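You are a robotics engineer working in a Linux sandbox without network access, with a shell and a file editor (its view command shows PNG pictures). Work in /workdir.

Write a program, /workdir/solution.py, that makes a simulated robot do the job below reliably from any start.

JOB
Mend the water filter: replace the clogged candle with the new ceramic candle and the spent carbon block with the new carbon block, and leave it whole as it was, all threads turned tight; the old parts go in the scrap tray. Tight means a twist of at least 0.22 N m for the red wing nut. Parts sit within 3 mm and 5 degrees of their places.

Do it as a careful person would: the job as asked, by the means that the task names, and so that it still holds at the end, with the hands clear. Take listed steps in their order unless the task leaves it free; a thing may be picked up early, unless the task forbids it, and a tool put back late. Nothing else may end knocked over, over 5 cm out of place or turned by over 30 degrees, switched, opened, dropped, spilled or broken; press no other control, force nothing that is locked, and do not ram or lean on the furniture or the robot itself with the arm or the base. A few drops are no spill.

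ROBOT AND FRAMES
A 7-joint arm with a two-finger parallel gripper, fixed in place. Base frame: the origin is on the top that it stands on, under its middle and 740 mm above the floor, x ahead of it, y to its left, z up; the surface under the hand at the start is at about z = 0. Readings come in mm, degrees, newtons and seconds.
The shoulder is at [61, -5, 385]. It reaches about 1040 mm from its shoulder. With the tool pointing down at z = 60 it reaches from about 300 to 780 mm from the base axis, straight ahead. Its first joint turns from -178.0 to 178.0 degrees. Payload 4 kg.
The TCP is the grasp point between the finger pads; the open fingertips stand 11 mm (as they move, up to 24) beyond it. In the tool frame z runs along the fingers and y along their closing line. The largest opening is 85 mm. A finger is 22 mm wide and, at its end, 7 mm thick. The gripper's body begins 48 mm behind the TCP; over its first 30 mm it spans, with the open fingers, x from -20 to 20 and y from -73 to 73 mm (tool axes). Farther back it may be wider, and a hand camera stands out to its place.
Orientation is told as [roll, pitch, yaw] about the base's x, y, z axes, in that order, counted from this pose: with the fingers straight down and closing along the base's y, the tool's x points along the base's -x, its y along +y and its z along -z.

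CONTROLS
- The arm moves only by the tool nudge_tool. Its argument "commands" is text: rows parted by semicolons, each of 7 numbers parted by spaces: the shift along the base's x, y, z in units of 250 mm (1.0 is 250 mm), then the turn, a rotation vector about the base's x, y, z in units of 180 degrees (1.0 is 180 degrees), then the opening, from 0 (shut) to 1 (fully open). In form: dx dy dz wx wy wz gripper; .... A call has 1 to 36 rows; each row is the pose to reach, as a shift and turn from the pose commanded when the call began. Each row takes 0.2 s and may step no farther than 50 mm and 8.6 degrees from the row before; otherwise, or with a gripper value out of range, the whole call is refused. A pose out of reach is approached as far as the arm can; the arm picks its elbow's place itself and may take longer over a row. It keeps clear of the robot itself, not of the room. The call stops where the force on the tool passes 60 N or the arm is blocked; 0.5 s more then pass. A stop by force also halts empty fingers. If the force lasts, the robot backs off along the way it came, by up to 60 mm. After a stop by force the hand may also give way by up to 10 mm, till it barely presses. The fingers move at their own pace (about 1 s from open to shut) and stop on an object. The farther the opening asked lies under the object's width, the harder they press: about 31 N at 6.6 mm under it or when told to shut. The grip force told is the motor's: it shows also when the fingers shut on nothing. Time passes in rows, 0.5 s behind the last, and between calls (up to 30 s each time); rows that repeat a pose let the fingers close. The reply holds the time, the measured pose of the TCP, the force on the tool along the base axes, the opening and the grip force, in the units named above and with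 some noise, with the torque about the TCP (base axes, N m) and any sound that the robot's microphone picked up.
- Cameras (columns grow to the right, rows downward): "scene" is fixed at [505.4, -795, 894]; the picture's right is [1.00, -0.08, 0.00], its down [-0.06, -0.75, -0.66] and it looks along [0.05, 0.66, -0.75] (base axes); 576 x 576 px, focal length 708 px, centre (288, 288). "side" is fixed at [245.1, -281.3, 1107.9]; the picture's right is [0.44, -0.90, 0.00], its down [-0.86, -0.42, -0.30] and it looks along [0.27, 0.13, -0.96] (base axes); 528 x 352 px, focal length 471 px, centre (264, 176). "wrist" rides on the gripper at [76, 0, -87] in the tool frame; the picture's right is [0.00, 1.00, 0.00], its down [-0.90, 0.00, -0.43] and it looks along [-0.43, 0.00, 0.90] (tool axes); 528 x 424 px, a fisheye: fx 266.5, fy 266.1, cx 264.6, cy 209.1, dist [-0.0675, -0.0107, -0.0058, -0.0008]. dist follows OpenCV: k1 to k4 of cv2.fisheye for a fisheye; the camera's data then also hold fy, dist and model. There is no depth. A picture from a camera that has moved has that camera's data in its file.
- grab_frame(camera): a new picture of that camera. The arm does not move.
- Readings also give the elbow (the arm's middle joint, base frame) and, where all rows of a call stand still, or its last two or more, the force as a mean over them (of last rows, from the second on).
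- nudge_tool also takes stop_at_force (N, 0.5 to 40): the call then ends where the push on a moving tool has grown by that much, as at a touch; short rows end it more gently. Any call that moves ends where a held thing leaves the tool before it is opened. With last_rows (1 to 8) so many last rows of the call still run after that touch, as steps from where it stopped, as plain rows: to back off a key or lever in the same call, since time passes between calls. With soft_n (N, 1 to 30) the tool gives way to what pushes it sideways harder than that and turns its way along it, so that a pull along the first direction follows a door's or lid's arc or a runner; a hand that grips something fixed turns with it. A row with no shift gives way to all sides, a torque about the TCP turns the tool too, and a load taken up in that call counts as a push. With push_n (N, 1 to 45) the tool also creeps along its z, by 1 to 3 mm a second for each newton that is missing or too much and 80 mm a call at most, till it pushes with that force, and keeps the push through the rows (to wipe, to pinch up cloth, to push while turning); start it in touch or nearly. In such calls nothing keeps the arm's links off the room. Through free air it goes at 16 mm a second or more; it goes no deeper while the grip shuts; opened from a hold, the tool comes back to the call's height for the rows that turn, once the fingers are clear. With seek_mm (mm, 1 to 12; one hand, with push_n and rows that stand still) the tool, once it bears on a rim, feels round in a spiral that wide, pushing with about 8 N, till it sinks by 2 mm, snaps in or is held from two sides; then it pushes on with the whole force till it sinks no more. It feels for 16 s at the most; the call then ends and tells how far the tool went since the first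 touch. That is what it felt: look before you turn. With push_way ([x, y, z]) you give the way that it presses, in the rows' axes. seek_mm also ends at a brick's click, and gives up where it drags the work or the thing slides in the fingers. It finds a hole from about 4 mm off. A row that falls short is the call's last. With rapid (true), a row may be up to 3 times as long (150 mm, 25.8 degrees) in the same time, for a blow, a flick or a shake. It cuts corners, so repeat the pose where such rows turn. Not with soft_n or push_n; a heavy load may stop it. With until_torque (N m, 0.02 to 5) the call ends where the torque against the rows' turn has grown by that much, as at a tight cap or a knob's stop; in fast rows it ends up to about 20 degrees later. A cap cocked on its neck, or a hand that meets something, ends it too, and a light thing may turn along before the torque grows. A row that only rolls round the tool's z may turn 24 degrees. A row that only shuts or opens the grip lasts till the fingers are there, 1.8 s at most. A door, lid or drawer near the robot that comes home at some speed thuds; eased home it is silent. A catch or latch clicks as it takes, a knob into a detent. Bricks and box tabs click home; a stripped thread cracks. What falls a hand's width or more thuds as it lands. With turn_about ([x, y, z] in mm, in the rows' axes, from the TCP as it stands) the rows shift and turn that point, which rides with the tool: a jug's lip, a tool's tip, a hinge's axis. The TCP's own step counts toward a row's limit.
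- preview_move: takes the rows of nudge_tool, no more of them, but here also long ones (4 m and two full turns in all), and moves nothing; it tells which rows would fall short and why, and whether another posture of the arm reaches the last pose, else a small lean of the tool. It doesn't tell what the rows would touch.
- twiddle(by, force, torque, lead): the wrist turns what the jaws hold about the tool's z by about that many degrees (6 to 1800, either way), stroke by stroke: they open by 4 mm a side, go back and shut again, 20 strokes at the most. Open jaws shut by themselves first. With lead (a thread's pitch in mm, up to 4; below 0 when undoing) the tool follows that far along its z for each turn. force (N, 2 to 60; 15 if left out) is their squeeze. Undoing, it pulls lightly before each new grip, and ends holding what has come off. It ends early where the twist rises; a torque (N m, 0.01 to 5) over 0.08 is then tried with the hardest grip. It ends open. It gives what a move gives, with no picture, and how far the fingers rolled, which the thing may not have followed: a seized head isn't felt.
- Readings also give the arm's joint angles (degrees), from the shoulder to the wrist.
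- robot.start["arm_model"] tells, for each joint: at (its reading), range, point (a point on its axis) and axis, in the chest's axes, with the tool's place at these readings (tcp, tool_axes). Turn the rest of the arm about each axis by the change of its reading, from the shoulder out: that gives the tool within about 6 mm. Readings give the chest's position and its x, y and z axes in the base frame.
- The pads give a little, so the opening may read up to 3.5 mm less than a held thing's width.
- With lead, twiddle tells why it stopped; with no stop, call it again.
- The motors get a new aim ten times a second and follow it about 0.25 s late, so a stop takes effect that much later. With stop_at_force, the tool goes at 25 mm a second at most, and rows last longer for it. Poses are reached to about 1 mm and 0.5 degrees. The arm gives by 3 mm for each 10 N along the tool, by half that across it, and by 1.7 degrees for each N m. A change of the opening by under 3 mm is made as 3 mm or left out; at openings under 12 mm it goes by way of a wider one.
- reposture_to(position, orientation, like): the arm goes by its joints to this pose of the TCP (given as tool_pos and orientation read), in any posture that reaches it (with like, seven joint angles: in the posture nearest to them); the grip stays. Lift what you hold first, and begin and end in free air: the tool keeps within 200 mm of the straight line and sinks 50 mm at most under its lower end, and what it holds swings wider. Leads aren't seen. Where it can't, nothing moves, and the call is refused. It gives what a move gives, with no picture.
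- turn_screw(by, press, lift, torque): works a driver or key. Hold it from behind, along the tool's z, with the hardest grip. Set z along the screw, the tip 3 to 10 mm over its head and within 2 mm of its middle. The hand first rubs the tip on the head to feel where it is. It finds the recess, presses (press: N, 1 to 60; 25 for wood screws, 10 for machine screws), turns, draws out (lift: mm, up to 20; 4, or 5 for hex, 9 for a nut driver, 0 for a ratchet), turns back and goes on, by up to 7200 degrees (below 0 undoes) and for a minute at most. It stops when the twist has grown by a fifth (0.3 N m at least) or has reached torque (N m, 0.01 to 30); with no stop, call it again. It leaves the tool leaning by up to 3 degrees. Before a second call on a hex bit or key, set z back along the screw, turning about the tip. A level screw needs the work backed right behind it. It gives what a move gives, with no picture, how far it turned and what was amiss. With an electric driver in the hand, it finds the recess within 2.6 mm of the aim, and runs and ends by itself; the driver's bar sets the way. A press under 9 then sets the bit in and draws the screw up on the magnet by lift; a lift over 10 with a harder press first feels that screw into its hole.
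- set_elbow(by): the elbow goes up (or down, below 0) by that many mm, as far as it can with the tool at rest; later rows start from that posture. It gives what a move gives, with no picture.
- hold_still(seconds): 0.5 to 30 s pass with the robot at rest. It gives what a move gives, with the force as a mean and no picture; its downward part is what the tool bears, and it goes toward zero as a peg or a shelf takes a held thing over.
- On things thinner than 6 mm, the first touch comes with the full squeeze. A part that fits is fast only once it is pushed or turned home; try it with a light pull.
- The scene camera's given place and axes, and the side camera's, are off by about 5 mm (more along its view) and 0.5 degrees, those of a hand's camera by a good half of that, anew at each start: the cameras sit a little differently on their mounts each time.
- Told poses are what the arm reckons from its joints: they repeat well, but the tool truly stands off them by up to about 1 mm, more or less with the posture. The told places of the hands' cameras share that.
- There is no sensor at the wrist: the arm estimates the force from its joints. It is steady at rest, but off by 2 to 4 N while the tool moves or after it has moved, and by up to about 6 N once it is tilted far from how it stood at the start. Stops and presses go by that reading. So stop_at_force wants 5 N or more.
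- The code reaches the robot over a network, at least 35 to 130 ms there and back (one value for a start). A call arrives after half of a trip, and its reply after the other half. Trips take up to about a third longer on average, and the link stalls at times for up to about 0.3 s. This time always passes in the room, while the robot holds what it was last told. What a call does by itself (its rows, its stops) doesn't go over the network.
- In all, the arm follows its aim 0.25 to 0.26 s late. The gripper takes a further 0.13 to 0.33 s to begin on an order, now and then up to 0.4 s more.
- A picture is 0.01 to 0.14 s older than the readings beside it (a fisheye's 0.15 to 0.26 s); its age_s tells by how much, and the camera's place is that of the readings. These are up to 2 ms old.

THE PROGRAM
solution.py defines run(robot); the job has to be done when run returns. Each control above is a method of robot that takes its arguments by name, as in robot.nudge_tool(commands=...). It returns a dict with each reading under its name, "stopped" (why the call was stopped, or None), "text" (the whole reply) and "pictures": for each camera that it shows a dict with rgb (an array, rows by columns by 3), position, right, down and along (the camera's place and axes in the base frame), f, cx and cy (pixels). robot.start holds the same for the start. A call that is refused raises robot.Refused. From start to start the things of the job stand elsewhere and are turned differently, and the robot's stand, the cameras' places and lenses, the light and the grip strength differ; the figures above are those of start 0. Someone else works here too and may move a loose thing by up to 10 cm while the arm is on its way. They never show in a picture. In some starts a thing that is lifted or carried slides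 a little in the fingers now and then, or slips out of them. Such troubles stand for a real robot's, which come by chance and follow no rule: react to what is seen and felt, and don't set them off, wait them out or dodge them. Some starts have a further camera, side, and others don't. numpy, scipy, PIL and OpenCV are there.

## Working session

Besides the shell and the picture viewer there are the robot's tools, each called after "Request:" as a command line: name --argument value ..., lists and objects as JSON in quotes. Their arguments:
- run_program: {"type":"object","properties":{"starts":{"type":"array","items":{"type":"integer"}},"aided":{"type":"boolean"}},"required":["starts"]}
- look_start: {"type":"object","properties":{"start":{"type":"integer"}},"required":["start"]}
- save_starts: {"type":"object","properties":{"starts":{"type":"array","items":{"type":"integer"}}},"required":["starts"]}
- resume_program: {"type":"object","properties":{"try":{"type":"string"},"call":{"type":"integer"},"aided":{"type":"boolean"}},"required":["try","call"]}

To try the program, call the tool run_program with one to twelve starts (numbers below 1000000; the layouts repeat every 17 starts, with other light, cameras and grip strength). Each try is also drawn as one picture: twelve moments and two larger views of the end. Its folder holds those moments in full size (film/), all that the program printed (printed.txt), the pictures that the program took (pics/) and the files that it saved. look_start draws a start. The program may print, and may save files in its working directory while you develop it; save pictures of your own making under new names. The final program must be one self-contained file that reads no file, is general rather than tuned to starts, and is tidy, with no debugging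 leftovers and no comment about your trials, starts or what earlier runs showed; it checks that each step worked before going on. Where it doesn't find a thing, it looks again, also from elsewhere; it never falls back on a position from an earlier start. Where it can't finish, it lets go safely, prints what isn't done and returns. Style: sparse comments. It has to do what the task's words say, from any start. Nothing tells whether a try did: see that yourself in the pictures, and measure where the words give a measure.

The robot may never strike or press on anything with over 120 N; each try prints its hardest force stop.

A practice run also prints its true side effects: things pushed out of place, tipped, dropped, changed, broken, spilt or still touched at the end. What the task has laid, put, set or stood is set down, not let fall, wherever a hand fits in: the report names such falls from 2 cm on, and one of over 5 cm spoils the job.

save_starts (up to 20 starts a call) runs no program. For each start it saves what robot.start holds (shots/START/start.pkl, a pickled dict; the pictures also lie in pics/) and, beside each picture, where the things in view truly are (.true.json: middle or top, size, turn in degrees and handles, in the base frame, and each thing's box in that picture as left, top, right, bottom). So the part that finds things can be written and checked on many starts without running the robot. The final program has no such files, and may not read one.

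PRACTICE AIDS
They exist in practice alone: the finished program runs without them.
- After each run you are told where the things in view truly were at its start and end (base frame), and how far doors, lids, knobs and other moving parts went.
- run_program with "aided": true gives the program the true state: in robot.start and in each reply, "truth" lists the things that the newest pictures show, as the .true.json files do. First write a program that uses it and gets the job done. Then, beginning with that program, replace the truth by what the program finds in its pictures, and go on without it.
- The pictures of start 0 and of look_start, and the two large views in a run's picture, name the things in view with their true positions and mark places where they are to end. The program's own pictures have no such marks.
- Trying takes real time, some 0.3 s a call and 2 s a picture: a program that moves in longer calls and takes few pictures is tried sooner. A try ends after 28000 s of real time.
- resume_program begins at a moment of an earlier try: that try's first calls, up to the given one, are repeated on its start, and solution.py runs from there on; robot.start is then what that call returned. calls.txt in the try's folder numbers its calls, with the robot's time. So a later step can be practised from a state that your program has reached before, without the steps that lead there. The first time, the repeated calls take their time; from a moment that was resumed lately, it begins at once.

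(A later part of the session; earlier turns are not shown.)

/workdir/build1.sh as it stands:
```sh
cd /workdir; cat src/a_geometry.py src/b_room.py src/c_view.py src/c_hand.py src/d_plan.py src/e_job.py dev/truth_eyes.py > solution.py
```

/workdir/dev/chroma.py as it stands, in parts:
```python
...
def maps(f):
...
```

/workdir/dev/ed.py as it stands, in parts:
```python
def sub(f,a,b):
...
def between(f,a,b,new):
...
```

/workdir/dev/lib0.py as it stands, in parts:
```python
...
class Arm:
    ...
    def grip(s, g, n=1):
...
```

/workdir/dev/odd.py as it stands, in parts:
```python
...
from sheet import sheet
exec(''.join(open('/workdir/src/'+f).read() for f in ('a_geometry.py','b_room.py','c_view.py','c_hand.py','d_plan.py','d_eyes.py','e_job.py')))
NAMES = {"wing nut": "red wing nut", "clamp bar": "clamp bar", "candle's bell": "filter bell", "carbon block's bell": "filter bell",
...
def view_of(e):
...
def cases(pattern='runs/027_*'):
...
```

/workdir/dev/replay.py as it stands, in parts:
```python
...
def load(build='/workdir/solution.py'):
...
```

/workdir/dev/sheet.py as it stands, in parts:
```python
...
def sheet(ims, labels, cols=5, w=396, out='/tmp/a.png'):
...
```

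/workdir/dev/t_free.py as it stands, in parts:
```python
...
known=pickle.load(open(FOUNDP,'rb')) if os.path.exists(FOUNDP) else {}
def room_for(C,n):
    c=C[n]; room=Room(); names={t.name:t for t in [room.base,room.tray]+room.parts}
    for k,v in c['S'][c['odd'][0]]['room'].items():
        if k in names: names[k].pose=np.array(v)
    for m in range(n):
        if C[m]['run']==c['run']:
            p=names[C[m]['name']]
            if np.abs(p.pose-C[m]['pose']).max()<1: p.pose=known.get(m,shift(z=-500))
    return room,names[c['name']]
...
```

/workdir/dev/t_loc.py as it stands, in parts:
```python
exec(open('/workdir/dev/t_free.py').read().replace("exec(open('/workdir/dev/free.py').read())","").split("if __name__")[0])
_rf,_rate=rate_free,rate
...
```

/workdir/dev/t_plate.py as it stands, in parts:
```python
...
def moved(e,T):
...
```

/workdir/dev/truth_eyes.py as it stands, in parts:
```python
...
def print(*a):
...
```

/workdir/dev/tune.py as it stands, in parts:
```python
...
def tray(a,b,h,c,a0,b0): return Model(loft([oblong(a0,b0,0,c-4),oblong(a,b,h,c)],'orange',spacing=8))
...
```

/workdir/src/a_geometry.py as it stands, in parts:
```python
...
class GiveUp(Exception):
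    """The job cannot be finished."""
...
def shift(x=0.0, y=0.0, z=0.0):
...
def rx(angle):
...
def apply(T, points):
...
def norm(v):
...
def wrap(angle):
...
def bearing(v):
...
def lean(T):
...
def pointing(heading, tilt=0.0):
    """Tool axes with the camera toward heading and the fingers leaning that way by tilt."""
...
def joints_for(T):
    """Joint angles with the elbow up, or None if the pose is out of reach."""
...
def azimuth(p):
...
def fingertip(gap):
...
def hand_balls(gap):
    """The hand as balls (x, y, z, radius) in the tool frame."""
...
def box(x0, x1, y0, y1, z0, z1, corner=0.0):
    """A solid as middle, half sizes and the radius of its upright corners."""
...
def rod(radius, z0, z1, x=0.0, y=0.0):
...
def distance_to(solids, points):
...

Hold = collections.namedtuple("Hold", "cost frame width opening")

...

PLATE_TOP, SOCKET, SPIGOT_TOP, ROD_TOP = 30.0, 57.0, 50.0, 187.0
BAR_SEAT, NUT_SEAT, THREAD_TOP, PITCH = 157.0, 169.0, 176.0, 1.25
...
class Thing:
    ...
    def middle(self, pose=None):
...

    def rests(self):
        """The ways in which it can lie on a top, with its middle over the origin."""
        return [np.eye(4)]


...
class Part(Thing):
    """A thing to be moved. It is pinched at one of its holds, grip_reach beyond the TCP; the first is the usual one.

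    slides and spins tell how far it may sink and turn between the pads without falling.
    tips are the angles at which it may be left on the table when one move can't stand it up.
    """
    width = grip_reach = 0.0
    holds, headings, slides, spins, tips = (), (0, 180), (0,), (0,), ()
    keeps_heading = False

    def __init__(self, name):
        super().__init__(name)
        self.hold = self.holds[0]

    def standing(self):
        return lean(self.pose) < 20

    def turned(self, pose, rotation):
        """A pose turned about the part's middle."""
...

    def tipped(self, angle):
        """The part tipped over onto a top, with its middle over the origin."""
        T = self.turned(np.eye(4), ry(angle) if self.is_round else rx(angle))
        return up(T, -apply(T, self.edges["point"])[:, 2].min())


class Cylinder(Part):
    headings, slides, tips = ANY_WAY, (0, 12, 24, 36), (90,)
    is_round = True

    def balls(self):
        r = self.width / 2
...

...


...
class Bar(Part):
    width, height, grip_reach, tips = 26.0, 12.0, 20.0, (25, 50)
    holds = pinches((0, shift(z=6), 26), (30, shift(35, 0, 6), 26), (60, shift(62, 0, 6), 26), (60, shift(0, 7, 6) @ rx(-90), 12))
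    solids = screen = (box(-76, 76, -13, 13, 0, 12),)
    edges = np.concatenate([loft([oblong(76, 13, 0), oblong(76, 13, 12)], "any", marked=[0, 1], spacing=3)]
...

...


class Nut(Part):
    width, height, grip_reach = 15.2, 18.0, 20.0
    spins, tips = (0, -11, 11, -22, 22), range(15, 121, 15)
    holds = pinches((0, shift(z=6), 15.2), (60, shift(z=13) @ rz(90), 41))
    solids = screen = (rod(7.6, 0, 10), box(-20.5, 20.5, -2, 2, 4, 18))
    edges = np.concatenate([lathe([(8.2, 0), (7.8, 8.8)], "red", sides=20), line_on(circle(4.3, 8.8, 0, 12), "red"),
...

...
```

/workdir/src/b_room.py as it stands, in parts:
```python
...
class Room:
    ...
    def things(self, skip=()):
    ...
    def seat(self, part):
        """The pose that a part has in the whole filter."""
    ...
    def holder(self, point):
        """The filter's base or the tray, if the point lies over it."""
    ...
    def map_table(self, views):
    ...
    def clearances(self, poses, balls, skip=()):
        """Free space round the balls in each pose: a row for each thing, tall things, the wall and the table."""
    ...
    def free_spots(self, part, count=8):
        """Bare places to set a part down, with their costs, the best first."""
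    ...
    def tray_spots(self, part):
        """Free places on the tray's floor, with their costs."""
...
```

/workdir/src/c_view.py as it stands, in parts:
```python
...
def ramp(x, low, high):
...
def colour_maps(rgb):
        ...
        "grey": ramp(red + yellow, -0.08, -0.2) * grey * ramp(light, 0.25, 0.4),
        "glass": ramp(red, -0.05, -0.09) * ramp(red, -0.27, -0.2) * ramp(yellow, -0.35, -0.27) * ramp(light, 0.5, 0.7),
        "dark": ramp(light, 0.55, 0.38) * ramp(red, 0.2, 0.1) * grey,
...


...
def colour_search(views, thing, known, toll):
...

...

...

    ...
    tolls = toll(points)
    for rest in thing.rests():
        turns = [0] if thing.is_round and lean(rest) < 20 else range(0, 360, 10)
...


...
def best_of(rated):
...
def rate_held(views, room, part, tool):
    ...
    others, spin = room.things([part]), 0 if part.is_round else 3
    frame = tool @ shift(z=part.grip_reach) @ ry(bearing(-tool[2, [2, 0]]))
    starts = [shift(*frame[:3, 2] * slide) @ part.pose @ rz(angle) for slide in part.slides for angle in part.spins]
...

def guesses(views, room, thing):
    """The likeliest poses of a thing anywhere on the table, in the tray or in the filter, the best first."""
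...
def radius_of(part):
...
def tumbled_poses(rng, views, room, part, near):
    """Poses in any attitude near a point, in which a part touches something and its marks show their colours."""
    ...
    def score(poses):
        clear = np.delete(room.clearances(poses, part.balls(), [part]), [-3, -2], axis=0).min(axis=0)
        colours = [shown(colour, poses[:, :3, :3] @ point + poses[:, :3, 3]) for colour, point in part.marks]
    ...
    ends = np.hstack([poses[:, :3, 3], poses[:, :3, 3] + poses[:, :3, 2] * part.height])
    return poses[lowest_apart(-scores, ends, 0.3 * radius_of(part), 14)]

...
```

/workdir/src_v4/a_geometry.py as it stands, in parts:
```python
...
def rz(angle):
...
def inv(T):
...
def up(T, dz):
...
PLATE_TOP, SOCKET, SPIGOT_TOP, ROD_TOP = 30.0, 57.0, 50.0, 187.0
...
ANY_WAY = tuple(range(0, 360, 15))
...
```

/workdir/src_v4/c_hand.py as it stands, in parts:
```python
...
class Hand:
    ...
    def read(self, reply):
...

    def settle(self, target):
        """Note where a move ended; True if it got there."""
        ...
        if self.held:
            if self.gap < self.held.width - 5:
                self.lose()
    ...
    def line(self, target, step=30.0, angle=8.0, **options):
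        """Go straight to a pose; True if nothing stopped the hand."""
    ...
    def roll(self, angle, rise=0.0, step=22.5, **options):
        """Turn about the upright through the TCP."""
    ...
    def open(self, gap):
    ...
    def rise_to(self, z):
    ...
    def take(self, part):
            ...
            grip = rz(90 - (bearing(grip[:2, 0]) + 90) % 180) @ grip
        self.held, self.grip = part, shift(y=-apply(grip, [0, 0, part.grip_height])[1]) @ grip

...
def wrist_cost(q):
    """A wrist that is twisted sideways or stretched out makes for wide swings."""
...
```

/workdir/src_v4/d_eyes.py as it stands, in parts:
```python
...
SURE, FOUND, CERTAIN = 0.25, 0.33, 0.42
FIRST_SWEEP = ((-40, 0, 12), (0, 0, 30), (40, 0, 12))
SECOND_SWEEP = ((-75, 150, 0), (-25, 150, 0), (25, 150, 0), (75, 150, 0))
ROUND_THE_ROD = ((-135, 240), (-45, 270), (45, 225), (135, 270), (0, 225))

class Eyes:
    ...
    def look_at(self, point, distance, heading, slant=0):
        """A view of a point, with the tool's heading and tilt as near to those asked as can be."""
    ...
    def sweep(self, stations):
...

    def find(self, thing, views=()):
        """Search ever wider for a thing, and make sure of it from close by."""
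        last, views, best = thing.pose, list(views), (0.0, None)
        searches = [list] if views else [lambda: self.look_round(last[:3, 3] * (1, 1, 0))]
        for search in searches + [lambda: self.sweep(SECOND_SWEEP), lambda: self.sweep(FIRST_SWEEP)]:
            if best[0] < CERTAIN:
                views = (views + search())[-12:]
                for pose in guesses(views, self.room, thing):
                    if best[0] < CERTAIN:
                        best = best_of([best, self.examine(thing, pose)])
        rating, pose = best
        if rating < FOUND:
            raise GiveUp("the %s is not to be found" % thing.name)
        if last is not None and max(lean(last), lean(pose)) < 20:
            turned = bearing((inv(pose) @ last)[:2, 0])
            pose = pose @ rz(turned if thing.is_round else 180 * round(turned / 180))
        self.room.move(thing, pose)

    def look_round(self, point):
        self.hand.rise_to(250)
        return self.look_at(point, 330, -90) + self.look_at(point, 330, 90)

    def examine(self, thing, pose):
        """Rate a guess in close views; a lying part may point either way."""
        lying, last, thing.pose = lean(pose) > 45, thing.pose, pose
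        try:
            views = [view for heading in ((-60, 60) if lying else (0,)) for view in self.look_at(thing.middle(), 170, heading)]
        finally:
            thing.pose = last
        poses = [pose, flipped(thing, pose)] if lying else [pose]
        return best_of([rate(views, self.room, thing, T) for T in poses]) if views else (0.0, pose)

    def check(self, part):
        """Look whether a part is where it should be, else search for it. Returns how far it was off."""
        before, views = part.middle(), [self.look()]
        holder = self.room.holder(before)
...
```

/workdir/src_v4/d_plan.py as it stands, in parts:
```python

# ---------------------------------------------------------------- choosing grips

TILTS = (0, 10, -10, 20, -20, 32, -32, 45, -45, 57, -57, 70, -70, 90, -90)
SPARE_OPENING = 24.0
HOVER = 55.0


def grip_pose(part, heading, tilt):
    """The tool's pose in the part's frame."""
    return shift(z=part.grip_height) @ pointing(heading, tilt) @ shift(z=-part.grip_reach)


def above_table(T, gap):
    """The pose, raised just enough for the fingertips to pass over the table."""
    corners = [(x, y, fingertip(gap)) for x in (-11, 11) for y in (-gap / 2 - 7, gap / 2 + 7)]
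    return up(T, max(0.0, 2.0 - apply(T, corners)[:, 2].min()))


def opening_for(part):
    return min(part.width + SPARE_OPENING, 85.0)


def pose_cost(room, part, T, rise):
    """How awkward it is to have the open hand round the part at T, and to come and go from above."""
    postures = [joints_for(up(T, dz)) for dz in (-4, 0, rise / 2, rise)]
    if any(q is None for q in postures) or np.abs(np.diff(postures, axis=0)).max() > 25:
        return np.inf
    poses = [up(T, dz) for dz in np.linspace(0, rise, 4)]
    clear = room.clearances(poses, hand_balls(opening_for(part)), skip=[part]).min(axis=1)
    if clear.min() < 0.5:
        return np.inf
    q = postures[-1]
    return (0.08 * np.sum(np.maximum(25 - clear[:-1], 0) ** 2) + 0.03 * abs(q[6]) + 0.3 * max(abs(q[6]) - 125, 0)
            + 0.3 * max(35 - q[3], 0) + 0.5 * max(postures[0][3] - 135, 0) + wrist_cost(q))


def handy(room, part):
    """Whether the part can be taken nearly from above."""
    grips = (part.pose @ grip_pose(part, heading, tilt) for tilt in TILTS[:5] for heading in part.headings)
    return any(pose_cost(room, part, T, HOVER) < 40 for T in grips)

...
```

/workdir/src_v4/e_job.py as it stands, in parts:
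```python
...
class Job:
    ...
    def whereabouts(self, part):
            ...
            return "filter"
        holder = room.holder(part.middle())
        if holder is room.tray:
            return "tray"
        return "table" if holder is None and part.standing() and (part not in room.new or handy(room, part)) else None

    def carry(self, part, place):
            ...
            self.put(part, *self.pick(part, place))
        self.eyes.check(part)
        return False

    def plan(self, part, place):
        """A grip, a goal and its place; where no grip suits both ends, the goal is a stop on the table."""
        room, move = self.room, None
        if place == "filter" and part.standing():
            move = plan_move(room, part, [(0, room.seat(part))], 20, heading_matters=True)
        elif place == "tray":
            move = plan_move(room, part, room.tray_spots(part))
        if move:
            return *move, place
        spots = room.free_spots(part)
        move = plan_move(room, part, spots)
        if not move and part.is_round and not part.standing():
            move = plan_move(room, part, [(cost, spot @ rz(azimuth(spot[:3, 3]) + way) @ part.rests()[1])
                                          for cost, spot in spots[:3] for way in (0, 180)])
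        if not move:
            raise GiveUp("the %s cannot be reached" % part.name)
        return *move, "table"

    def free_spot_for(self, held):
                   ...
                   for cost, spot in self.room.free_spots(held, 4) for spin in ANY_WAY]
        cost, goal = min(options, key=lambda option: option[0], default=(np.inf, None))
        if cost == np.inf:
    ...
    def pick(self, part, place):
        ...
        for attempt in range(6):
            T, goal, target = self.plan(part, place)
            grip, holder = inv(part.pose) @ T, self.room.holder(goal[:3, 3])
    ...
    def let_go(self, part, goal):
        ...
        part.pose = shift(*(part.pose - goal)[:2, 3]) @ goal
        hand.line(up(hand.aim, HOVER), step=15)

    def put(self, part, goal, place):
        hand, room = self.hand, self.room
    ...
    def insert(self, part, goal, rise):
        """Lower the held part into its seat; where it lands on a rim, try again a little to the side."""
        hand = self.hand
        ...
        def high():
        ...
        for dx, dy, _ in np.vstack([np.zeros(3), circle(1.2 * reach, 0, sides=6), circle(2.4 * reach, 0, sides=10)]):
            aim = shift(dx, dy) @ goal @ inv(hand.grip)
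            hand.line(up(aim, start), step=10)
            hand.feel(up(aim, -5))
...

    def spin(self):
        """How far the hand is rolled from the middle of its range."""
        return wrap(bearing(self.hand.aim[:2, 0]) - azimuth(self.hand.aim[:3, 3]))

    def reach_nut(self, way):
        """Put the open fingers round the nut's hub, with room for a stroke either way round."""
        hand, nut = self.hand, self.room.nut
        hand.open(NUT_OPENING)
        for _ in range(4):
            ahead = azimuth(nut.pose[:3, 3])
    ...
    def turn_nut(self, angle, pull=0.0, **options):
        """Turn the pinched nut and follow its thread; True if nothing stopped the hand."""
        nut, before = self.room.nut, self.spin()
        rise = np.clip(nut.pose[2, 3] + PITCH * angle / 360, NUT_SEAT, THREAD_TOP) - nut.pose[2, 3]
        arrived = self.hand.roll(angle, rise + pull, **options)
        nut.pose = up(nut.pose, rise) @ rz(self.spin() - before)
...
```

```bash
cd /workdir && sed -i 's/\.split("if __name__")\[0\]/.rsplit("\\nif __name__",1)[0]/' dev/t_loc.py dev/t_free.py && sed -i "/dev\/free.py').read())$/d" dev/t_free.py && python3 - <<'E'
exec(open('dev/ed.py').read())
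open('src/d_plan.py','w').write('''

# ---------------------------------------------------------------- choosing grips

TILTS = sorted(range(-170, 181, 10), key=abs)
HOVER = 55.0

Move = collections.namedtuple("Move", "hold tool goal")


def grip_pose(part, hold, heading, tilt):
    """The tool's pose in the part's frame."""
    return rz(heading) @ hold.frame @ pointing(0, tilt) @ shift(z=-part.grip_reach)


def above_table(T, gap):
    """The pose, raised just enough for the fingertips to pass over the table."""
    corners = [(x, y, fingertip(gap)) for x in (-11, 11) for y in (-gap / 2 - 7, gap / 2 + 7)]
    return up(T, max(0.0, 2.0 - apply(T, corners)[:, 2].min()))


def pose_cost(room, part, hold, T, rise):
    """How awkward it is to have the open hand round the part at T, and to come and go from above."""
    postures = [joints_for(up(T, dz)) for dz in (-4, 0, rise / 2, rise)]
    if any(q is None for q in postures) or np.abs(np.diff(postures, axis=0)).max() > 25:
        return np.inf
    poses = [up(T, dz) for dz in np.linspace(0, rise, 4)]
    clear = room.clearances(poses, hand_balls(hold.opening), skip=[part]).min(axis=1)
    if clear.min() < 0.5:
        return np.inf
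    q = postures[-1]
    return (0.08 * np.sum(np.maximum(25 - clear[:-1], 0) ** 2) + 0.03 * abs(q[6]) + 0.3 * max(abs(q[6]) - 125, 0)
            + 0.3 * max(35 - q[3], 0) + 0.5 * max(postures[0][3] - 135, 0) + wrist_cost(q))


def rise_for(room, part, pose):
    """How far a part must go up from a pose to be free of the filter, the tray or the table."""
    on_base = apply(inv(room.base.pose), pose[:3, 3])
    if abs(on_base[0]) > 105 or abs(on_base[1]) > 62 or lean(pose) > 30:
        return HOVER
    clear_at = {Nut: ROD_TOP + 14, Bar: ROD_TOP + 14, Bell: 154.0}.get(type(part), SPIGOT_TOP + 25)
    return max(clear_at - pose[2, 3], 25.0)


def picks_for(room, part, hold, tilt):
    """The cost and the tool's pose for each heading at which a part can be taken as it lies."""
    balls, picks = hand_balls(hold.opening), {}
    if np.any(distance_to(part.solids, apply(grip_pose(part, hold, 0, tilt), balls[:, :3])) < balls[:, 3]):
        return picks
    for heading in part.headings:
        wanted = part.pose @ grip_pose(part, hold, heading, tilt)
        T = above_table(wanted, hold.width)
        lifted_by = T[2, 3] - wanted[2, 3]
        if lifted_by < 9 and T[2, 2] < 0.1:
            off_pad = max(part.grip_reach - lifted_by * T[2, 2] + 1 - fingertip(hold.width), 0)
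            cost = pose_cost(room, part, hold, T, max(rise_for(room, part, part.pose), HOVER))
            picks[heading] = cost + 40 * abs(T[2, 1]) + 30 * off_pad, T
    return {heading: pick for heading, pick in picks.items() if pick[0] < np.inf}


def handy(room, part):
    """Whether the part can be taken nearly from above."""
    return any(cost < 40 for tilt in TILTS[:5] for cost, _ in picks_for(room, part, part.holds[0], tilt).values())


def plan_move(room, part, spots, tips=(), precise=False):
    """The cheapest move of a part to one of some spots, a list of (cost, pose), or None.

    The part ends upright or, at a cost, tipped. A precise move takes the usual hold, from above, and keeps the heading.
    """
    rests = [(0, np.eye(4))] + [(250 + abs(tip), part.tipped(tip * side)) for tip in tips for side in (1, -1)]
    grips = itertools.product(part.holds[:2], TILTS[:5]) if precise else itertools.product(part.holds, TILTS)
    best, move = np.inf, None
    for grip_cost, hold, tilt in sorted(((hold.cost + 0.5 * abs(tilt), hold, tilt) for hold, tilt in grips), key=lambda grip: grip[0]):
        if grip_cost >= best:
            break
        picks = picks_for(room, part, hold, tilt)
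        if not picks:
            continue
        easiest = min(picks, key=lambda heading: picks[heading][0])
        spins = part.headings if precise and part is room.bar else ANY_WAY
        for (rest_cost, rest), (spot_cost, spot), spin in itertools.product(rests, spots, spins):
            keep = precise and part.keeps_heading
            heading = spin if keep and spin in picks else easiest
            cost = grip_cost + rest_cost + spot_cost + picks[heading][0] + 40 * (keep and heading != spin)
            if cost >= best:
                continue
            pick, goal = picks[heading][1], spot @ rz(spin) @ rest @ rz(-heading)
            T = goal @ inv(part.pose) @ pick
            cost += pose_cost(room, part, hold, T, rise_for(room, part, goal)) if T[2, 2] < 0.1 else np.inf
            if cost < np.inf:
                cost += 0.03 * abs(joints_for(T)[6] - joints_for(pick)[6])
            if cost < best:
                best, move = cost, Move(hold, pick, goal)
    return move
''')
H='c_hand.py'
sub(H,"self.gap < self.held.width - 5","self.gap < self.held.hold.width - 5")
sub(H,"shift(y=-apply(grip, [0, 0, part.grip_height])[1]) @ grip","shift(y=-(grip @ part.hold.frame)[1, 3]) @ grip")
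E
grep -n "grip_height\|opening_for\|flipped\|twins\|grip_pose\|\.width" src/*.py; timeout 570 python3 dev/t_loc.py
```

```text
src/a_geometry.py:340:        r = self.width / 2
src/b_room.py:82:        twins = [part for part in self.things([thing]) if part.is_round and abs(part.height - thing.height) < 5]
src/b_room.py:83:        return any(twin.distance(thing.middle(pose)[None])[0] < 0 for twin in twins)
src/c_hand.py:32:            if self.gap < self.held.hold.width - 5:
src/d_eyes.py:139:        poses = [pose, flipped(thing, pose)] if lying else [pose]
src/d_plan.py:11:def grip_pose(part, hold, heading, tilt):
src/d_plan.py:48:    if np.any(distance_to(part.solids, apply(grip_pose(part, hold, 0, tilt), balls[:, :3])) < balls[:, 3]):
src/d_plan.py:51:        wanted = part.pose @ grip_pose(part, hold, heading, tilt)
src/d_plan.py:52:        T = above_table(wanted, hold.width)
src/d_plan.py:55:            off_pad = max(part.grip_reach - lifted_by * T[2, 2] + 1 - fingertip(hold.width), 0)
src/e_job.py:64:            hand.release(opening_for(part))
src/e_job.py:122:            hand.open(opening_for(part))
src/e_job.py:126:            T = above_table(part.pose @ grip, part.width)
src/e_job.py:135:        better = above_table(part.pose @ grip, part.width)
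src/e_job.py:139:        if abs(hand.gap - part.width) > 3.5:
src/e_job.py:140:            hand.open(opening_for(part))
src/e_job.py:168:        hand.release(opening_for(part))
src/e_job.py:226:            T = shift(x, y, nut.pose[2, 3]) @ grip_pose(nut, ahead + spin, 0)
src/e_job.py:264:        nut.pose = hand.pose @ inv(grip_pose(nut, 0, 0))
0 new carbon block ok  rating 0.57 (free 0.57 plain 0.57) err 0.5 tilt 90/90  6.6s
1 candle's bell ok  rating 0.51 (free 0.52 plain 0.51) err 0.3 tilt 90/90  5.3s
2 carbon block's bell ok  rating 0.62 (free 0.64 plain 0.62) err 0.6 tilt 90/90  5.2s
3 clogged candle ok  rating 0.60 (free 0.60 plain 0.35) err 0.6 tilt 110/111  4.5s
4 new candle ok  rating 0.58 (free 0.59 plain 0.58) err 1.9 tilt 90/90  4.4s
5 clamp bar ok  rating 0.69 (free 0.72 plain 0.69) err 0.9 tilt 0/180  9.1s
6 candle's bell ok  rating 0.57 (free 0.57 plain 0.32) err 1.6 tilt 109/109  4.9s
7 carbon block's bell ok  rating 0.43 (free 0.43 plain 0.27) err 1.6 tilt 111/112  5.0s
8 spent carbon block ok  rating 0.56 (free 0.57 plain 0.56) err 1.3 tilt 90/90  6.0s
9 candle's bell BAD rating 0.14 (free 0.17 plain 0.14) err 54.0 tilt 90/90  5.1s
10 new candle ok  rating 0.66 (free 0.66 plain 0.47) err 1.2 tilt 100/100  4.5s
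11 wing nut ok  rating 0.57 (free 0.63 plain 0.57) err 1.4 tilt 0/0  5.0s
12 candle's bell ok  rating 0.52 (free 0.52 plain 0.26) err 0.7 tilt 113/112  5.0s
13 carbon block's bell ok  rating 0.48 (free 0.48 plain 0.48) err 1.0 tilt 90/90  5.1s
14 clogged candle ok  rating 0.53 (free 0.56 plain 0.53) err 1.1 tilt 90/91  4.6s
15 spent carbon block ok  rating 0.60 (free 0.60 plain 0.18) err 1.0 tilt 61/61  6.2s
16 new carbon block ok  rating 0.59 (free 0.64 plain 0.59) err 0.9 tilt 90/90  6.1s
17 candle's bell ok  rating 0.51 (free 0.53 plain 0.51) err 1.1 tilt 90/90  5.1s
18 clogged candle ok  rating 0.58 (free 0.58 plain 0.58) err 1.4 tilt 90/91  4.4s
19 new candle ok  rating 0.55 (free 0.55 plain 0.26) err 1.4 tilt 91/92  4.4s
20 carbon block's bell BAD rating 0.19 (free 0.19 plain 0.07) err 35.4 tilt 46/90  5.1s
21 candle's bell ok  rating 0.55 (free 0.56 plain 0.55) err 1.2 tilt 90/90  5.1s
22 carbon block's bell ok  rating 0.60 (free 0.61 plain 0.60) err 0.9 tilt 90/90  5.0s
23 spent carbon block ok  rating 0.62 (free 0.63 plain 0.62) err 0.7 tilt 90/90  6.1s
24 new carbon block ok  rating 0.66 (free 0.69 plain 0.66) err 0.8 tilt 90/90  6.0s
25 wing nut BAD rating 0.48 (free 0.48 plain 0.28) err 2.9 tilt 102/124  4.8s
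26 carbon block's bell ok  rating 0.57 (free 0.57 plain 0.41) err 0.6 tilt 106/105  5.0s
27 clogged candle ok  rating 0.74 (free 0.74 plain 0.01) err 1.5 tilt 0/0  3.6s
28 spent carbon block ok  rating 0.63 (free 0.63 plain 0.28) err 1.0 tilt 70/69  5.2s
29 wing nut ok  rating 0.47 (free 0.47 plain 0.17) err 0.4 tilt 123/124  4.1s
30 carbon block's bell BAD rating 0.17 (free 0.25 plain 0.17) err 123.4 tilt 90/90  4.3s
31 clogged candle ok  rating 0.63 (free 0.65 plain 0.63) err 1.3 tilt 90/90  3.9s
32 new candle ok  rating 0.68 (free 0.68 plain 0.23) err 1.5 tilt 63/64  3.8s
33 spent carbon block ok  rating 0.59 (free 0.60 plain 0.59) err 1.5 tilt 90/90  5.0s
34 candle's bell ok  rating 0.51 (free 0.54 plain 0.51) err 1.3 tilt 90/90  4.3s
35 wing nut ok  rating 0.58 (free 0.58 plain 0.21) err 0.6 tilt 123/124  3.9s
36 clogged candle ok  rating 0.69 (free 0.69 plain 0.32) err 1.8 tilt 51/50  3.7s
37 new candle ok  rating 0.46 (free 0.52 plain 0.46) err 0.8 tilt 90/90  3.8s
38 new carbon block ok  rating 0.55 (free 0.56 plain 0.55) err 0.8 tilt 90/90  5.2s
39 carbon block's bell ok  rating 0.55 (free 0.55 plain 0.55) err 0.2 tilt 90/90  4.4s
40 wing nut ok  rating 0.51 (free 0.51 plain 0.19) err 0.4 tilt 94/95  4.4s
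41 clamp bar ok  rating 0.71 (free 0.72 plain 0.71) err 0.1 tilt 0/180  8.8s
42 candle's bell ok  rating 0.47 (free 0.48 plain 0.47) err 0.9 tilt 90/90  5.0s
43 carbon block's bell ok  rating 0.44 (free 0.44 plain 0.44) err 1.1 tilt 90/90  5.0s
44 spent carbon block ok  rating 0.56 (free 0.57 plain 0.56) err 0.9 tilt 90/90  6.0s
41 of 45
```

```bash
cd /workdir && python3 - <<'E'
exec(open('dev/ed.py').read())
A='a_geometry.py'
between(A,'Hold = collections','PLATE_TOP, SOCKET','''Hold = collections.namedtuple("Hold", "cost frame reach width opening")


def pinches(*places):
    """Holds from (cost, frame, reach, width), with the fingers wide or barely open.

    They close along the frame's y, and its origin lies by reach beyond the TCP.
    """
    return [Hold(cost + more, frame, reach, width, min(width + spare, 85.0))
            for cost, frame, reach, width in places for more, spare in ((0, 24), (45, 10))]


def pinches_at(width, *heights):
    return pinches(*[(30 * k, shift(z=z), 0, width) for k, z in enumerate(heights)])


''')
between(A,'    """A thing to be moved.','    keeps_heading = False','''    """A thing to be moved. Of its holds, the first is the usual one.

    slides and spins tell how far it may sink and turn between the pads without falling.
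    It rests at the angles in lies, and may be left at those in tips where one move can't stand it up.
    """
    holds, headings, slides, spins, lies, tips = (), (0, 180), (0,), (0,), (90,), (90,)
''')
sub(A,'''        return up(T, -apply(T, self.edges["point"])[:, 2].min())
''','''        return up(T, -apply(T, self.edges["point"])[:, 2].min())

    def rests(self):
        return [np.eye(4)] + [self.tipped(angle) for angle in self.lies]
''')
sub(A,'''
    def rests(self):
        return [np.eye(4), self.tipped(90)]
''','')
sub(A,"    headings, slides, tips = ANY_WAY, (0, 12, 24, 36), (90,)\n","    width, headings, slides = 0.0, ANY_WAY, (0, 12, 24, 36)\n")
between(A,"    width, height, grip_reach, tips = 26.0","    solids = screen = (box(-76",'''    height, tips = 12.0, (25, 50)
    holds = pinches(*[(x, shift(x, 0, 6), 20, 26) for x in (0, 35, 62)], (60, shift(0, 7, 6) @ rx(-90), 20, 12))
''')
between(A,"    width, height, grip_reach = 15.2","    solids = screen = (rod(7.6",'''    height, spins, lies, tips = 18.0, (0, -11, 11, -22, 22), (95, -95, 124, -124), range(15, 121, 15)
    holds = pinches((0, shift(z=6), 20, 15.2), (60, shift(z=13) @ rz(90), 17, 41))
''')
sub('d_plan.py','shift(z=-part.grip_reach)','shift(z=-hold.reach)')
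sub('d_plan.py','max(part.grip_reach -','max(hold.reach -')
sub('c_view.py','shift(z=part.grip_reach)','shift(z=part.hold.reach)')
sub('c_view.py','for rest in thing.rests():','for rest in thing.rests()[:2]:')
E
cat > dev/t_dbg.py <<'E'
exec(open('/workdir/dev/t_free.py').read().rsplit("\nif __name__",1)[0])
C=cases(); n=int(sys.argv[1]); c=C[n]; t=c['truth']; room,part=room_for(C,n); V=[view_of(c['S'][k]) for k in c['odd']]; centre=np.array(t['centre'])
near=centre+np.random.default_rng(n).normal(size=3)*20
P=tumbled_poses(np.random.default_rng(0),V,room,part,near)
print(centre); print([(part.middle(T).round().tolist(),round(lean(T))) for T in P])
sheet([Image.fromarray(v.lens['rgb']) for v in V]+[Image.fromarray(np.dstack([v.maps['glass'],v.maps['glass'],v.maps['blue']])) for v in V],['']*6,3,528)
E
python3 dev/t_dbg.py 9
```

```text
[ 547. -105.   30.]
[([558.0, -61.0, 24.0], 88), ([542.0, -65.0, 28.0], 90), ([544.0, -62.0, 37.0], 72), ([560.0, -54.0, 46.0], 62), ([529.0, -65.0, 37.0], 97), ([562.0, -55.0, 35.0], 76), ([530.0, -69.0, 28.0], 84), ([549.0, -63.0, 32.0], 100), ([565.0, -57.0, 32.0], 77), ([552.0, -62.0, 58.0], 52), ([538.0, -67.0, 43.0], 62), ([566.0, -64.0, 47.0], 72), ([549.0, -66.0, 41.0], 84), ([537.0, -63.0, 62.0], 51)]
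```

View /tmp/a.png

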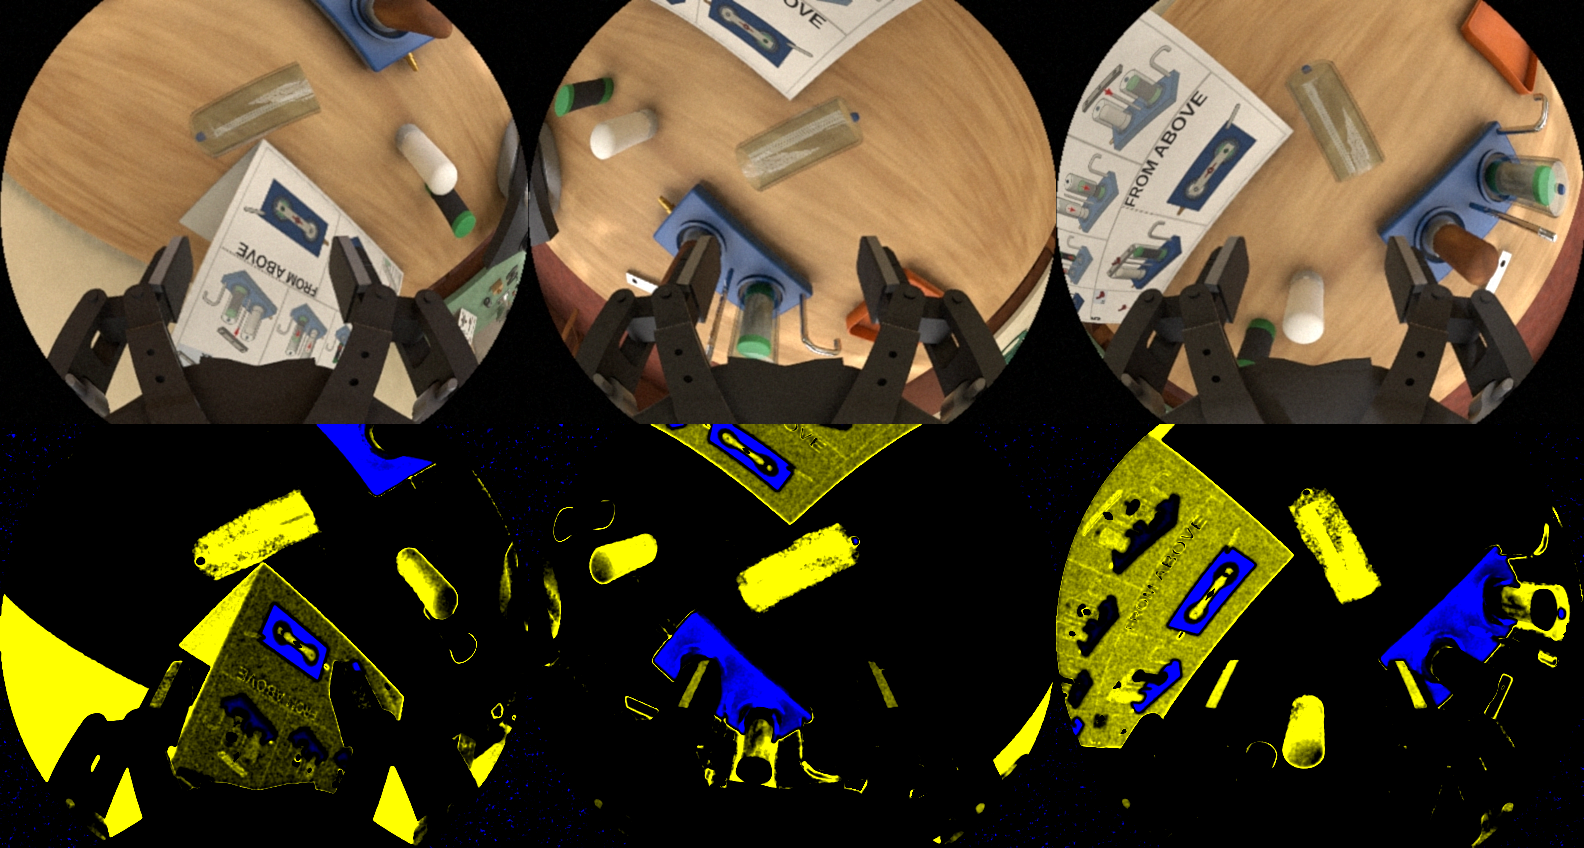

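```bash
cd /workdir && python3 - <<'E'
exec(open('dev/ed.py').read())
V='c_view.py'
sub(V,'ramp(red, -0.05, -0.09) * ramp(red, -0.27, -0.2) * ramp(yellow, -0.35, -0.27) * ramp(light, 0.5, 0.7)','ramp(red, -0.05, -0.09) * ramp(red, -0.24, -0.17) * ramp(yellow, -0.3, -0.2) * ramp(light, 0.5, 0.7)')
sub(V,'clear = np.delete(room.clearances(poses, part.balls(), [part]), [-3, -2], axis=0).min(axis=0)','clear = room.clearances(poses, part.balls(), [part]).min(axis=0)')
sub(V,'0.3 * radius_of(part), 14)','0.45 * radius_of(part), 18)')
s=open('dev/t_free.py').read()
s=s.replace('''    for k,v in c['S'][c['odd'][0]]['room'].items():
''','''    S=c['S']; first=next(e for e in S if e['tag'].startswith('check'))
    for k,v in first['room'].items():
        if k in names: names[k].pose=np.array(v)
    room.map_table([view_of(dict(e,mount=first['mount'])) for e in S[:5] if e['tag']==''])
    for k,v in c['S'][c['odd'][0]]['room'].items():
''')
open('dev/t_free.py','w').write(s)
E
(timeout 570 python3 dev/t_loc.py 1 2 6 7 9 12 13 17 21 22 > /tmp/o1 &  timeout 570 python3 dev/t_loc.py 26 34 39 42 43 11 25 29 35 40 > /tmp/o2; wait; cat /tmp/o1 /tmp/o2)
```

```text
1 candle's bell ok  rating 0.51 (free 0.52 plain 0.51) err 0.3 tilt 90/90  6.7s
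2 carbon block's bell ok  rating 0.62 (free 0.64 plain 0.62) err 0.6 tilt 90/90  7.0s
6 candle's bell ok  rating 0.58 (free 0.58 plain 0.32) err 1.6 tilt 109/109  6.3s
7 carbon block's bell ok  rating 0.43 (free 0.43 plain 0.28) err 1.7 tilt 111/112  6.6s
9 candle's bell ok  rating 0.56 (free 0.56 plain 0.56) err 0.8 tilt 90/90  6.4s
12 candle's bell ok  rating 0.51 (free 0.51 plain 0.26) err 0.7 tilt 113/112  6.5s
13 carbon block's bell ok  rating 0.48 (free 0.49 plain 0.48) err 1.0 tilt 90/90  7.0s
17 candle's bell ok  rating 0.51 (free 0.53 plain 0.51) err 1.1 tilt 90/90  6.3s
21 candle's bell ok  rating 0.55 (free 0.56 plain 0.55) err 1.2 tilt 90/90  6.5s
22 carbon block's bell ok  rating 0.60 (free 0.61 plain 0.60) err 0.9 tilt 90/90  6.8s
10 of 10
26 carbon block's bell ok  rating 0.57 (free 0.57 plain 0.41) err 0.3 tilt 105/105  6.8s
34 candle's bell ok  rating 0.51 (free 0.53 plain 0.51) err 1.3 tilt 90/90  7.0s
39 carbon block's bell ok  rating 0.55 (free 0.55 plain 0.55) err 0.2 tilt 90/90  6.2s
42 candle's bell ok  rating 0.47 (free 0.48 plain 0.47) err 0.9 tilt 90/90  6.9s
43 carbon block's bell ok  rating 0.44 (free 0.44 plain 0.44) err 1.1 tilt 90/90  6.1s
11 wing nut ok  rating 0.57 (free 0.62 plain 0.57) err 1.4 tilt 0/0  6.7s
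25 wing nut ok  rating 0.47 (free 0.48 plain 0.47) err 1.3 tilt 124/124  6.7s
29 wing nut ok  rating 0.45 (free 0.47 plain 0.45) err 0.8 tilt 124/124  6.6s
35 wing nut ok  rating 0.57 (free 0.58 plain 0.57) err 0.9 tilt 124/124  6.4s
40 wing nut ok  rating 0.51 (free 0.51 plain 0.36) err 0.4 tilt 95/95  6.3s
10 of 10
```

```bash
cd /workdir && python3 - <<'E'
exec(open('dev/ed.py').read())
Y='d_eyes.py'
sub(Y,'''ROUND_THE_ROD =''','''CLOSE_VIEWS = ((-90, -15), (0, 30), (90, -15))
ROUND_THE_ROD =''')
between(Y,'    def find(self, thing, views=()):','    def check(self, part):','''    def find(self, thing, views=()):
        """Search ever wider for a thing, and make sure of it from close by."""
        room, last, views, best = self.room, thing.pose, list(views), (0.0, None)
        searches = [list if views else lambda: self.look_round(last[:3, 3] * (1, 1, 0)),
                    lambda: self.sweep(SECOND_SWEEP), lambda: self.sweep(FIRST_SWEEP)]
        for search, hideout in zip(searches, (last, room.base.pose, room.tray.pose)):
            if best[0] < CERTAIN:
                views = (views + search())[-12:]
                hideouts = [shift(*hideout[:2, 3])] if thing in room.parts and hideout is not None else []
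                for pose in guesses(views, room, thing) + hideouts:
                    if best[0] < CERTAIN:
                        best = best_of([best, self.examine(thing, pose)])
        rating, pose = best
        if rating < FOUND:
            raise GiveUp("the %s is not to be found" % thing.name)
        if last is not None and max(lean(last), lean(pose)) < 20:
            turned = bearing((inv(pose) @ last)[:2, 0])
            pose = pose @ rz(turned if thing.is_round else 180 * round(turned / 180))
        room.move(thing, pose)

    def look_round(self, point):
        self.hand.rise_to(250)
        return self.look_at(point, 330, -90) + self.look_at(point, 330, 90)

    def examine(self, thing, guess):
        """The rating and the pose of a thing near a guess, by close views from three sides."""
        last, thing.pose = thing.pose, guess
        try:
            sides = CLOSE_VIEWS[::-1 if self.hand.spin() > 0 else 1]
            views = [view for heading, slant in sides for view in self.look_at(thing.middle(), 190, heading, slant)]
        finally:
            thing.pose = last
        return (locate if thing in self.room.parts else rate)(views, self.room, thing, guess) if views else (0.0, guess)

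''')
H='c_hand.py'
sub(H,'''    def settle(self, target):''','''    def spin(self):
        """How far the hand is rolled from the middle of its range."""
        return wrap(bearing(self.aim[:2, 0]) - azimuth(self.aim[:3, 3]))

    def settle(self, target):''')
J='e_job.py'
between(J,'    def spin(self):','    def reach_nut','')
s=open('src/'+J).read().replace('self.spin()','hand.spin()').replace('opening_for(part)','part.hold.opening').replace('part.width','part.hold.width')
open('src/'+J,'w').write(s)
sub(J,'''        nut, before = self.room.nut, hand.spin()
''','''        hand, nut = self.hand, self.room.nut
        before = hand.spin()
''')
sub(J,'arrived = self.hand.roll(angle','arrived = hand.roll(angle')
sub(J,'grip_pose(nut, ahead + spin, 0)','grip_pose(nut.hold, ahead + spin, 0)')
sub(J,'grip_pose(nut, 0, 0)','grip_pose(nut.hold, 0, 0)')
s=open('src/d_plan.py').read().replace('grip_pose(part, hold','grip_pose(hold'); open('src/d_plan.py','w').write(s)
sub(J,'''        holder = room.holder(part.middle())
        if holder is room.tray:
            return "tray"
        return "table" if holder is None and part.standing() and (part not in room.new or handy(room, part)) else None
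''','''        if all(room.holder(point) is room.tray for point in apply(part.pose, part.balls()[:, :3])):
            return "tray"
        is_free = room.holder(part.middle()) is None and part.standing()
        return "table" if is_free and (part not in room.new or handy(room, part)) else None
''')
sub(J,'''        self.eyes.check(part)
        return False
''','''        if part.standing():
            self.eyes.check(part)
        else:
            self.eyes.find(part)
        return False
''')
between(J,'    def plan(self, part, place):','        cost, goal = min(options','''    def plan(self, part, place):
        """A move and the place where it ends; where no grip suits both ends, that is a stop on the table."""
        room, move = self.room, None
        if place == "filter" and part.standing():
            move = plan_move(room, part, [(0, room.seat(part))], precise=True)
        elif place == "tray":
            move = plan_move(room, part, room.tray_spots(part))
        if move:
            return move, place
        move = plan_move(room, part, room.free_spots(part), part.tips)
        if not move:
            raise GiveUp("the %s cannot be reached" % part.name)
        return move, "table"

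    def free_spot_for(self, held):
        options = [(cost + pose_cost(self.room, held, held.hold, spot @ rz(spin) @ inv(self.hand.grip), HOVER), spot @ rz(spin))
                   for cost, spot in self.room.free_spots(held, 4) for spin in ANY_WAY]
''')
sub(J,'T, goal, target = self.plan(part, place)','(part.hold, T, goal), target = self.plan(part, place)')
sub(J,'''        hand.line(up(hand.aim, HOVER), step=15)

    def put(''','''        above = up(hand.aim, HOVER)
        hand.line(hand.aim @ shift(z=-10), step=10)
        hand.line(above, step=15)

    def put(''')
sub(J,'''            aim = shift(dx, dy) @ goal @ inv(hand.grip)
''','''            on_rod = part is self.room.bar and high() < 20
            aim = (goal @ rz(dx) if on_rod else shift(dx, dy) @ goal) @ inv(hand.grip)
''')
sub(J,'''where it lands on a rim, try again a little to the side."""''','''where it lands on a rim, try again a little shifted or turned."""''')
sub('d_plan.py','''
Move = collections.namedtuple("Move", "hold tool goal")
''','')
sub('d_plan.py','Move(hold, pick, goal)','(hold, pick, goal)')
sub('d_plan.py','''a list of (cost, pose), or None.

''','''a list of (cost, pose): its hold, the tool's pose and the goal.

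''')
E
sh build.sh && cat > dev/t_mv.py <<'E'
exec(open('/workdir/dev/t_free.py').read().rsplit("\nif __name__",1)[0])
C=cases(); idx=[int(a) for a in sys.argv[1:]] or range(len(C))
for n in idx:
    if n not in known: continue
    room,part=room_for(C,n); part.pose=known[n]; out=[]
    for step in range(3):
        t0=time.time(); move=plan_move(room,part,room.free_spots(part),part.tips)
        if not move: out.append('NONE %.0fs'%(time.time()-t0)); break
        hold,T,goal=move; E=goal@inv(part.pose)@T
        out.append('hold %d/%d tool %.0f->%.0f ends %.0f r%.0f %.0fs'%(hold.cost,hold.opening,180-lean(T),180-lean(E),lean(goal),norm(goal[:2,3]),time.time()-t0))
        if lean(goal)<45: break
        part.pose=goal if part.is_round else shift(*goal[:2,3])@rz(bearing(goal[:2,0]))@part.tipped(95)
    print(n,part.name,'lean %.0f'%lean(known[n]),'r%.0f'%norm(known[n][:2,3]),' | '.join(out),flush=True)
E
python3 - <<'E'
import pickle; print(sorted(pickle.load(open('/workdir/dev/odd_poses.pkl','rb'))))
E
(timeout 570 python3 dev/t_mv.py $(seq 0 22) > /tmp/o1 &  timeout 570 python3 dev/t_mv.py $(seq 23 44) > /tmp/o2; wait; cat /tmp/o1 /tmp/o2)
```

```text
[0, 1, 2, 3, 4, 5, 6, 7, 8, 9, 10, 11, 12, 13, 14, 15, 16, 17, 18, 19, 21, 22, 23, 24, 25, 26, 27, 28, 29, 31, 32, 33, 34, 35, 36, 37, 38, 39, 40, 41, 42, 43, 44]
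0 new carbon block lean 90 r345 hold 0/64 tool 30->60 ends 0 r424 0s
1 candle's bell lean 90 r383 hold 0/82 tool 31->80 ends 0 r412 0s
2 carbon block's bell lean 90 r649 hold 0/82 tool 70->20 ends 0 r681 0s
3 clogged candle lean 110 r520 hold 45/50 tool 41->70 ends 0 r584 2s
4 new candle lean 90 r429 hold 30/64 tool 10->80 ends 0 r638 1s
5 clamp bar lean 0 r569 hold 0/50 tool 20->20 ends 0 r710 0s
6 candle's bell lean 109 r726 hold 0/82 tool 29->80 ends 0 r651 1s
7 carbon block's bell lean 111 r475 hold 0/82 tool 33->80 ends 0 r595 1s
8 spent carbon block lean 90 r678 hold 0/64 tool 30->60 ends 0 r553 1s
9 candle's bell lean 90 r498 hold 0/82 tool 34->60 ends 0 r632 0s
10 new candle lean 100 r470 NONE 2s
11 wing nut lean 0 r579 NONE 0s
12 candle's bell lean 113 r542 hold 0/82 tool 45->70 ends 0 r405 1s
13 carbon block's bell lean 90 r621 hold 0/82 tool 20->70 ends 0 r725 1s
14 clogged candle lean 90 r906 NONE 0s
15 spent carbon block lean 61 r710 hold 0/64 tool 9->70 ends 0 r369 1s
16 new carbon block lean 90 r828 hold 0/64 tool 50->40 ends 0 r661 0s
17 candle's bell lean 90 r624 hold 0/82 tool 10->80 ends 0 r422 1s
18 clogged candle lean 90 r598 hold 0/64 tool 20->70 ends 0 r397 1s
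19 new candle lean 91 r673 NONE 1s
21 candle's bell lean 90 r351 hold 0/82 tool 30->60 ends 0 r349 1s
22 carbon block's bell lean 90 r694 hold 0/82 tool 40->50 ends 0 r651 0s
23 spent carbon block lean 90 r683 hold 60/64 tool 30->60 ends 0 r594 2s
24 new carbon block lean 90 r578 hold 0/64 tool 20->70 ends 0 r405 1s
25 wing nut lean 124 r397 hold 60/65 tool 6->40 ends 90 r419 1s | hold 60/65 tool 15->35 ends 45 r430 1s | hold 60/65 tool 15->35 ends 45 r430 1s
26 carbon block's bell lean 105 r578 hold 0/82 tool 42->80 ends 0 r400 1s
27 clogged candle lean 0 r515 hold 0/64 tool 0->0 ends 0 r714 0s
28 spent carbon block lean 70 r590 hold 0/64 tool 21->50 ends 0 r714 1s
29 wing nut lean 124 r543 NONE 0s
31 clogged candle lean 90 r587 hold 30/64 tool 30->60 ends 0 r694 1s
32 new candle lean 63 r425 hold 30/64 tool 7->60 ends 0 r397 2s
33 spent carbon block lean 90 r551 hold 30/64 tool 30->60 ends 0 r718 1s
34 candle's bell lean 90 r474 hold 0/82 tool 10->80 ends 0 r397 0s
35 wing nut lean 124 r678 hold 60/65 tool 4->45 ends 75 r591 2s | hold 60/65 tool 25->40 ends 30 r588 2s
36 clogged candle lean 51 r566 hold 60/64 tool 30->10 ends 90 r748 3s | hold 0/64 tool 20->70 ends 0 r700 0s
37 new candle lean 90 r248 hold 0/64 tool 0->90 ends 0 r365 1s
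38 new carbon block lean 90 r397 hold 0/64 tool 60->30 ends 0 r365 0s
39 carbon block's bell lean 90 r563 hold 0/82 tool 30->60 ends 0 r594 0s
40 wing nut lean 95 r345 NONE 0s
41 clamp bar lean 0 r398 NONE 0s
42 candle's bell lean 90 r359 hold 0/82 tool 20->70 ends 0 r453 1s
43 carbon block's bell lean 90 r534 hold 60/82 tool 10->10 ends 90 r615 2s | hold 0/82 tool 20->70 ends 0 r580 0s
44 spent carbon block lean 90 r497 hold 60/64 tool 0->0 ends 90 r456 1s | hold 30/64 tool 10->80 ends 0 r420 1s
```

```bash
cd /workdir && cat > dev/t_blk.py <<'E'
exec(open('/workdir/dev/t_free.py').read().rsplit("\nif __name__",1)[0])
C=cases()
for n in map(int,sys.argv[1:]):
    room,part=room_for(C,n); part.pose=known[n]; out=[]; names=[t.name for t in room.things([part])]+['tall','wall','table']
    for hold in part.holds:
        balls=hand_balls(hold.opening)
        for tilt in TILTS:
            if np.any(distance_to(part.solids, apply(grip_pose(hold, 0, tilt), balls[:, :3])) < balls[:, 3]): continue
            for h in part.headings:
                w=part.pose@grip_pose(hold,h,tilt); T=above_table(w,hold.width)
                if T[2,3]-w[2,3]>9 or T[2,2]>0.1: continue
                rise=max(rise_for(room,part,part.pose),HOVER)
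                c=room.clearances([up(T,dz) for dz in np.linspace(0,rise,4)],balls,[part]).min(axis=1)
                out.append((round(c[:-1].min(),1),round(c[-1],1),names[c[:-1].argmin()],hold.cost,tilt,h,all(joints_for(up(T,dz)) is not None for dz in (0,rise))))
    print(n,part.name,apply(inv(room.base.pose),part.middle()).round(), sorted([o for o in out if o[-1]],reverse=True)[:4])
E
python3 dev/t_blk.py 10 11 19 29 40 41; python3 - <<'E'
import sys; sys.argv=['x']
exec(open('/workdir/dev/odd.py').read().rsplit("\nif __name__",1)[0])
C=cases(); ims=[]
for n,k in ((10,0),(10,2),(11,2),(29,0),(40,0),(41,0)):
    c=C[n]; ims.append(Image.open(c['S'][c['odd'][k]]['file']).convert('RGB'))
sheet(ims,['']*6,3,660)
E
```

```text
10 new candle [-15. -26.  58.] [(np.float64(2.5), np.float64(-18.2), 'filter base', 0, 30, 180, True), (np.float64(2.1), np.float64(33.5), 'filter base', 30, -140, 0, True), (np.float64(0.8), np.float64(-18.2), 'filter base', 45, 30, 180, True), (np.float64(0.3), np.float64(-37.4), 'clamp bar', 45, 20, 180, True)]
11 wing nut [-11. -35.  39.] [(np.float64(-4.8), np.float64(34.8), "candle's bell", 105, 40, 0, True), (np.float64(-5.1), np.float64(35.8), "candle's bell", 105, -30, 180, True), (np.float64(-5.1), np.float64(33.9), 'filter base', 105, 50, 0, True), (np.float64(-5.9), np.float64(33.1), 'filter base', 105, 60, 0, True)]
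19 new candle [  1. 107.  29.] [(np.float64(-1.9), np.float64(-18.6), 'clogged candle', 45, 50, 135, True), (np.float64(-3.6), np.float64(-21.6), 'clogged candle', 0, 50, 135, True), (np.float64(-4.1), np.float64(-21.2), 'scrap tray', 45, 40, 135, True), (np.float64(-4.1), np.float64(-21.2), 'scrap tray', 45, -40, 315, True)]
29 wing nut [ 91. 101.   6.] [(np.float64(-5.8), np.float64(6.7), 'tall', 60, 110, 180, True), (np.float64(-5.8), np.float64(4.5), 'tall', 105, 110, 180, True), (np.float64(-9.9), np.float64(6.9), 'filter base', 60, -100, 0, True), (np.float64(-9.9), np.float64(4.8), 'filter base', 105, -100, 0, True)]
40 wing nut [-110.  155.    8.] []
41 clamp bar [ 87. -48.  36.] [(np.float64(-1.3), np.float64(35.2), "carbon block's bell", 62, 0, 0, True), (np.float64(-1.3), np.float64(33.1), "carbon block's bell", 107, 0, 0, True), (np.float64(-2.1), np.float64(35.2), "carbon block's bell", 35, 0, 180, True), (np.float64(-2.1), np.float64(33.1), "carbon block's bell", 80, 0, 180, True)]
```

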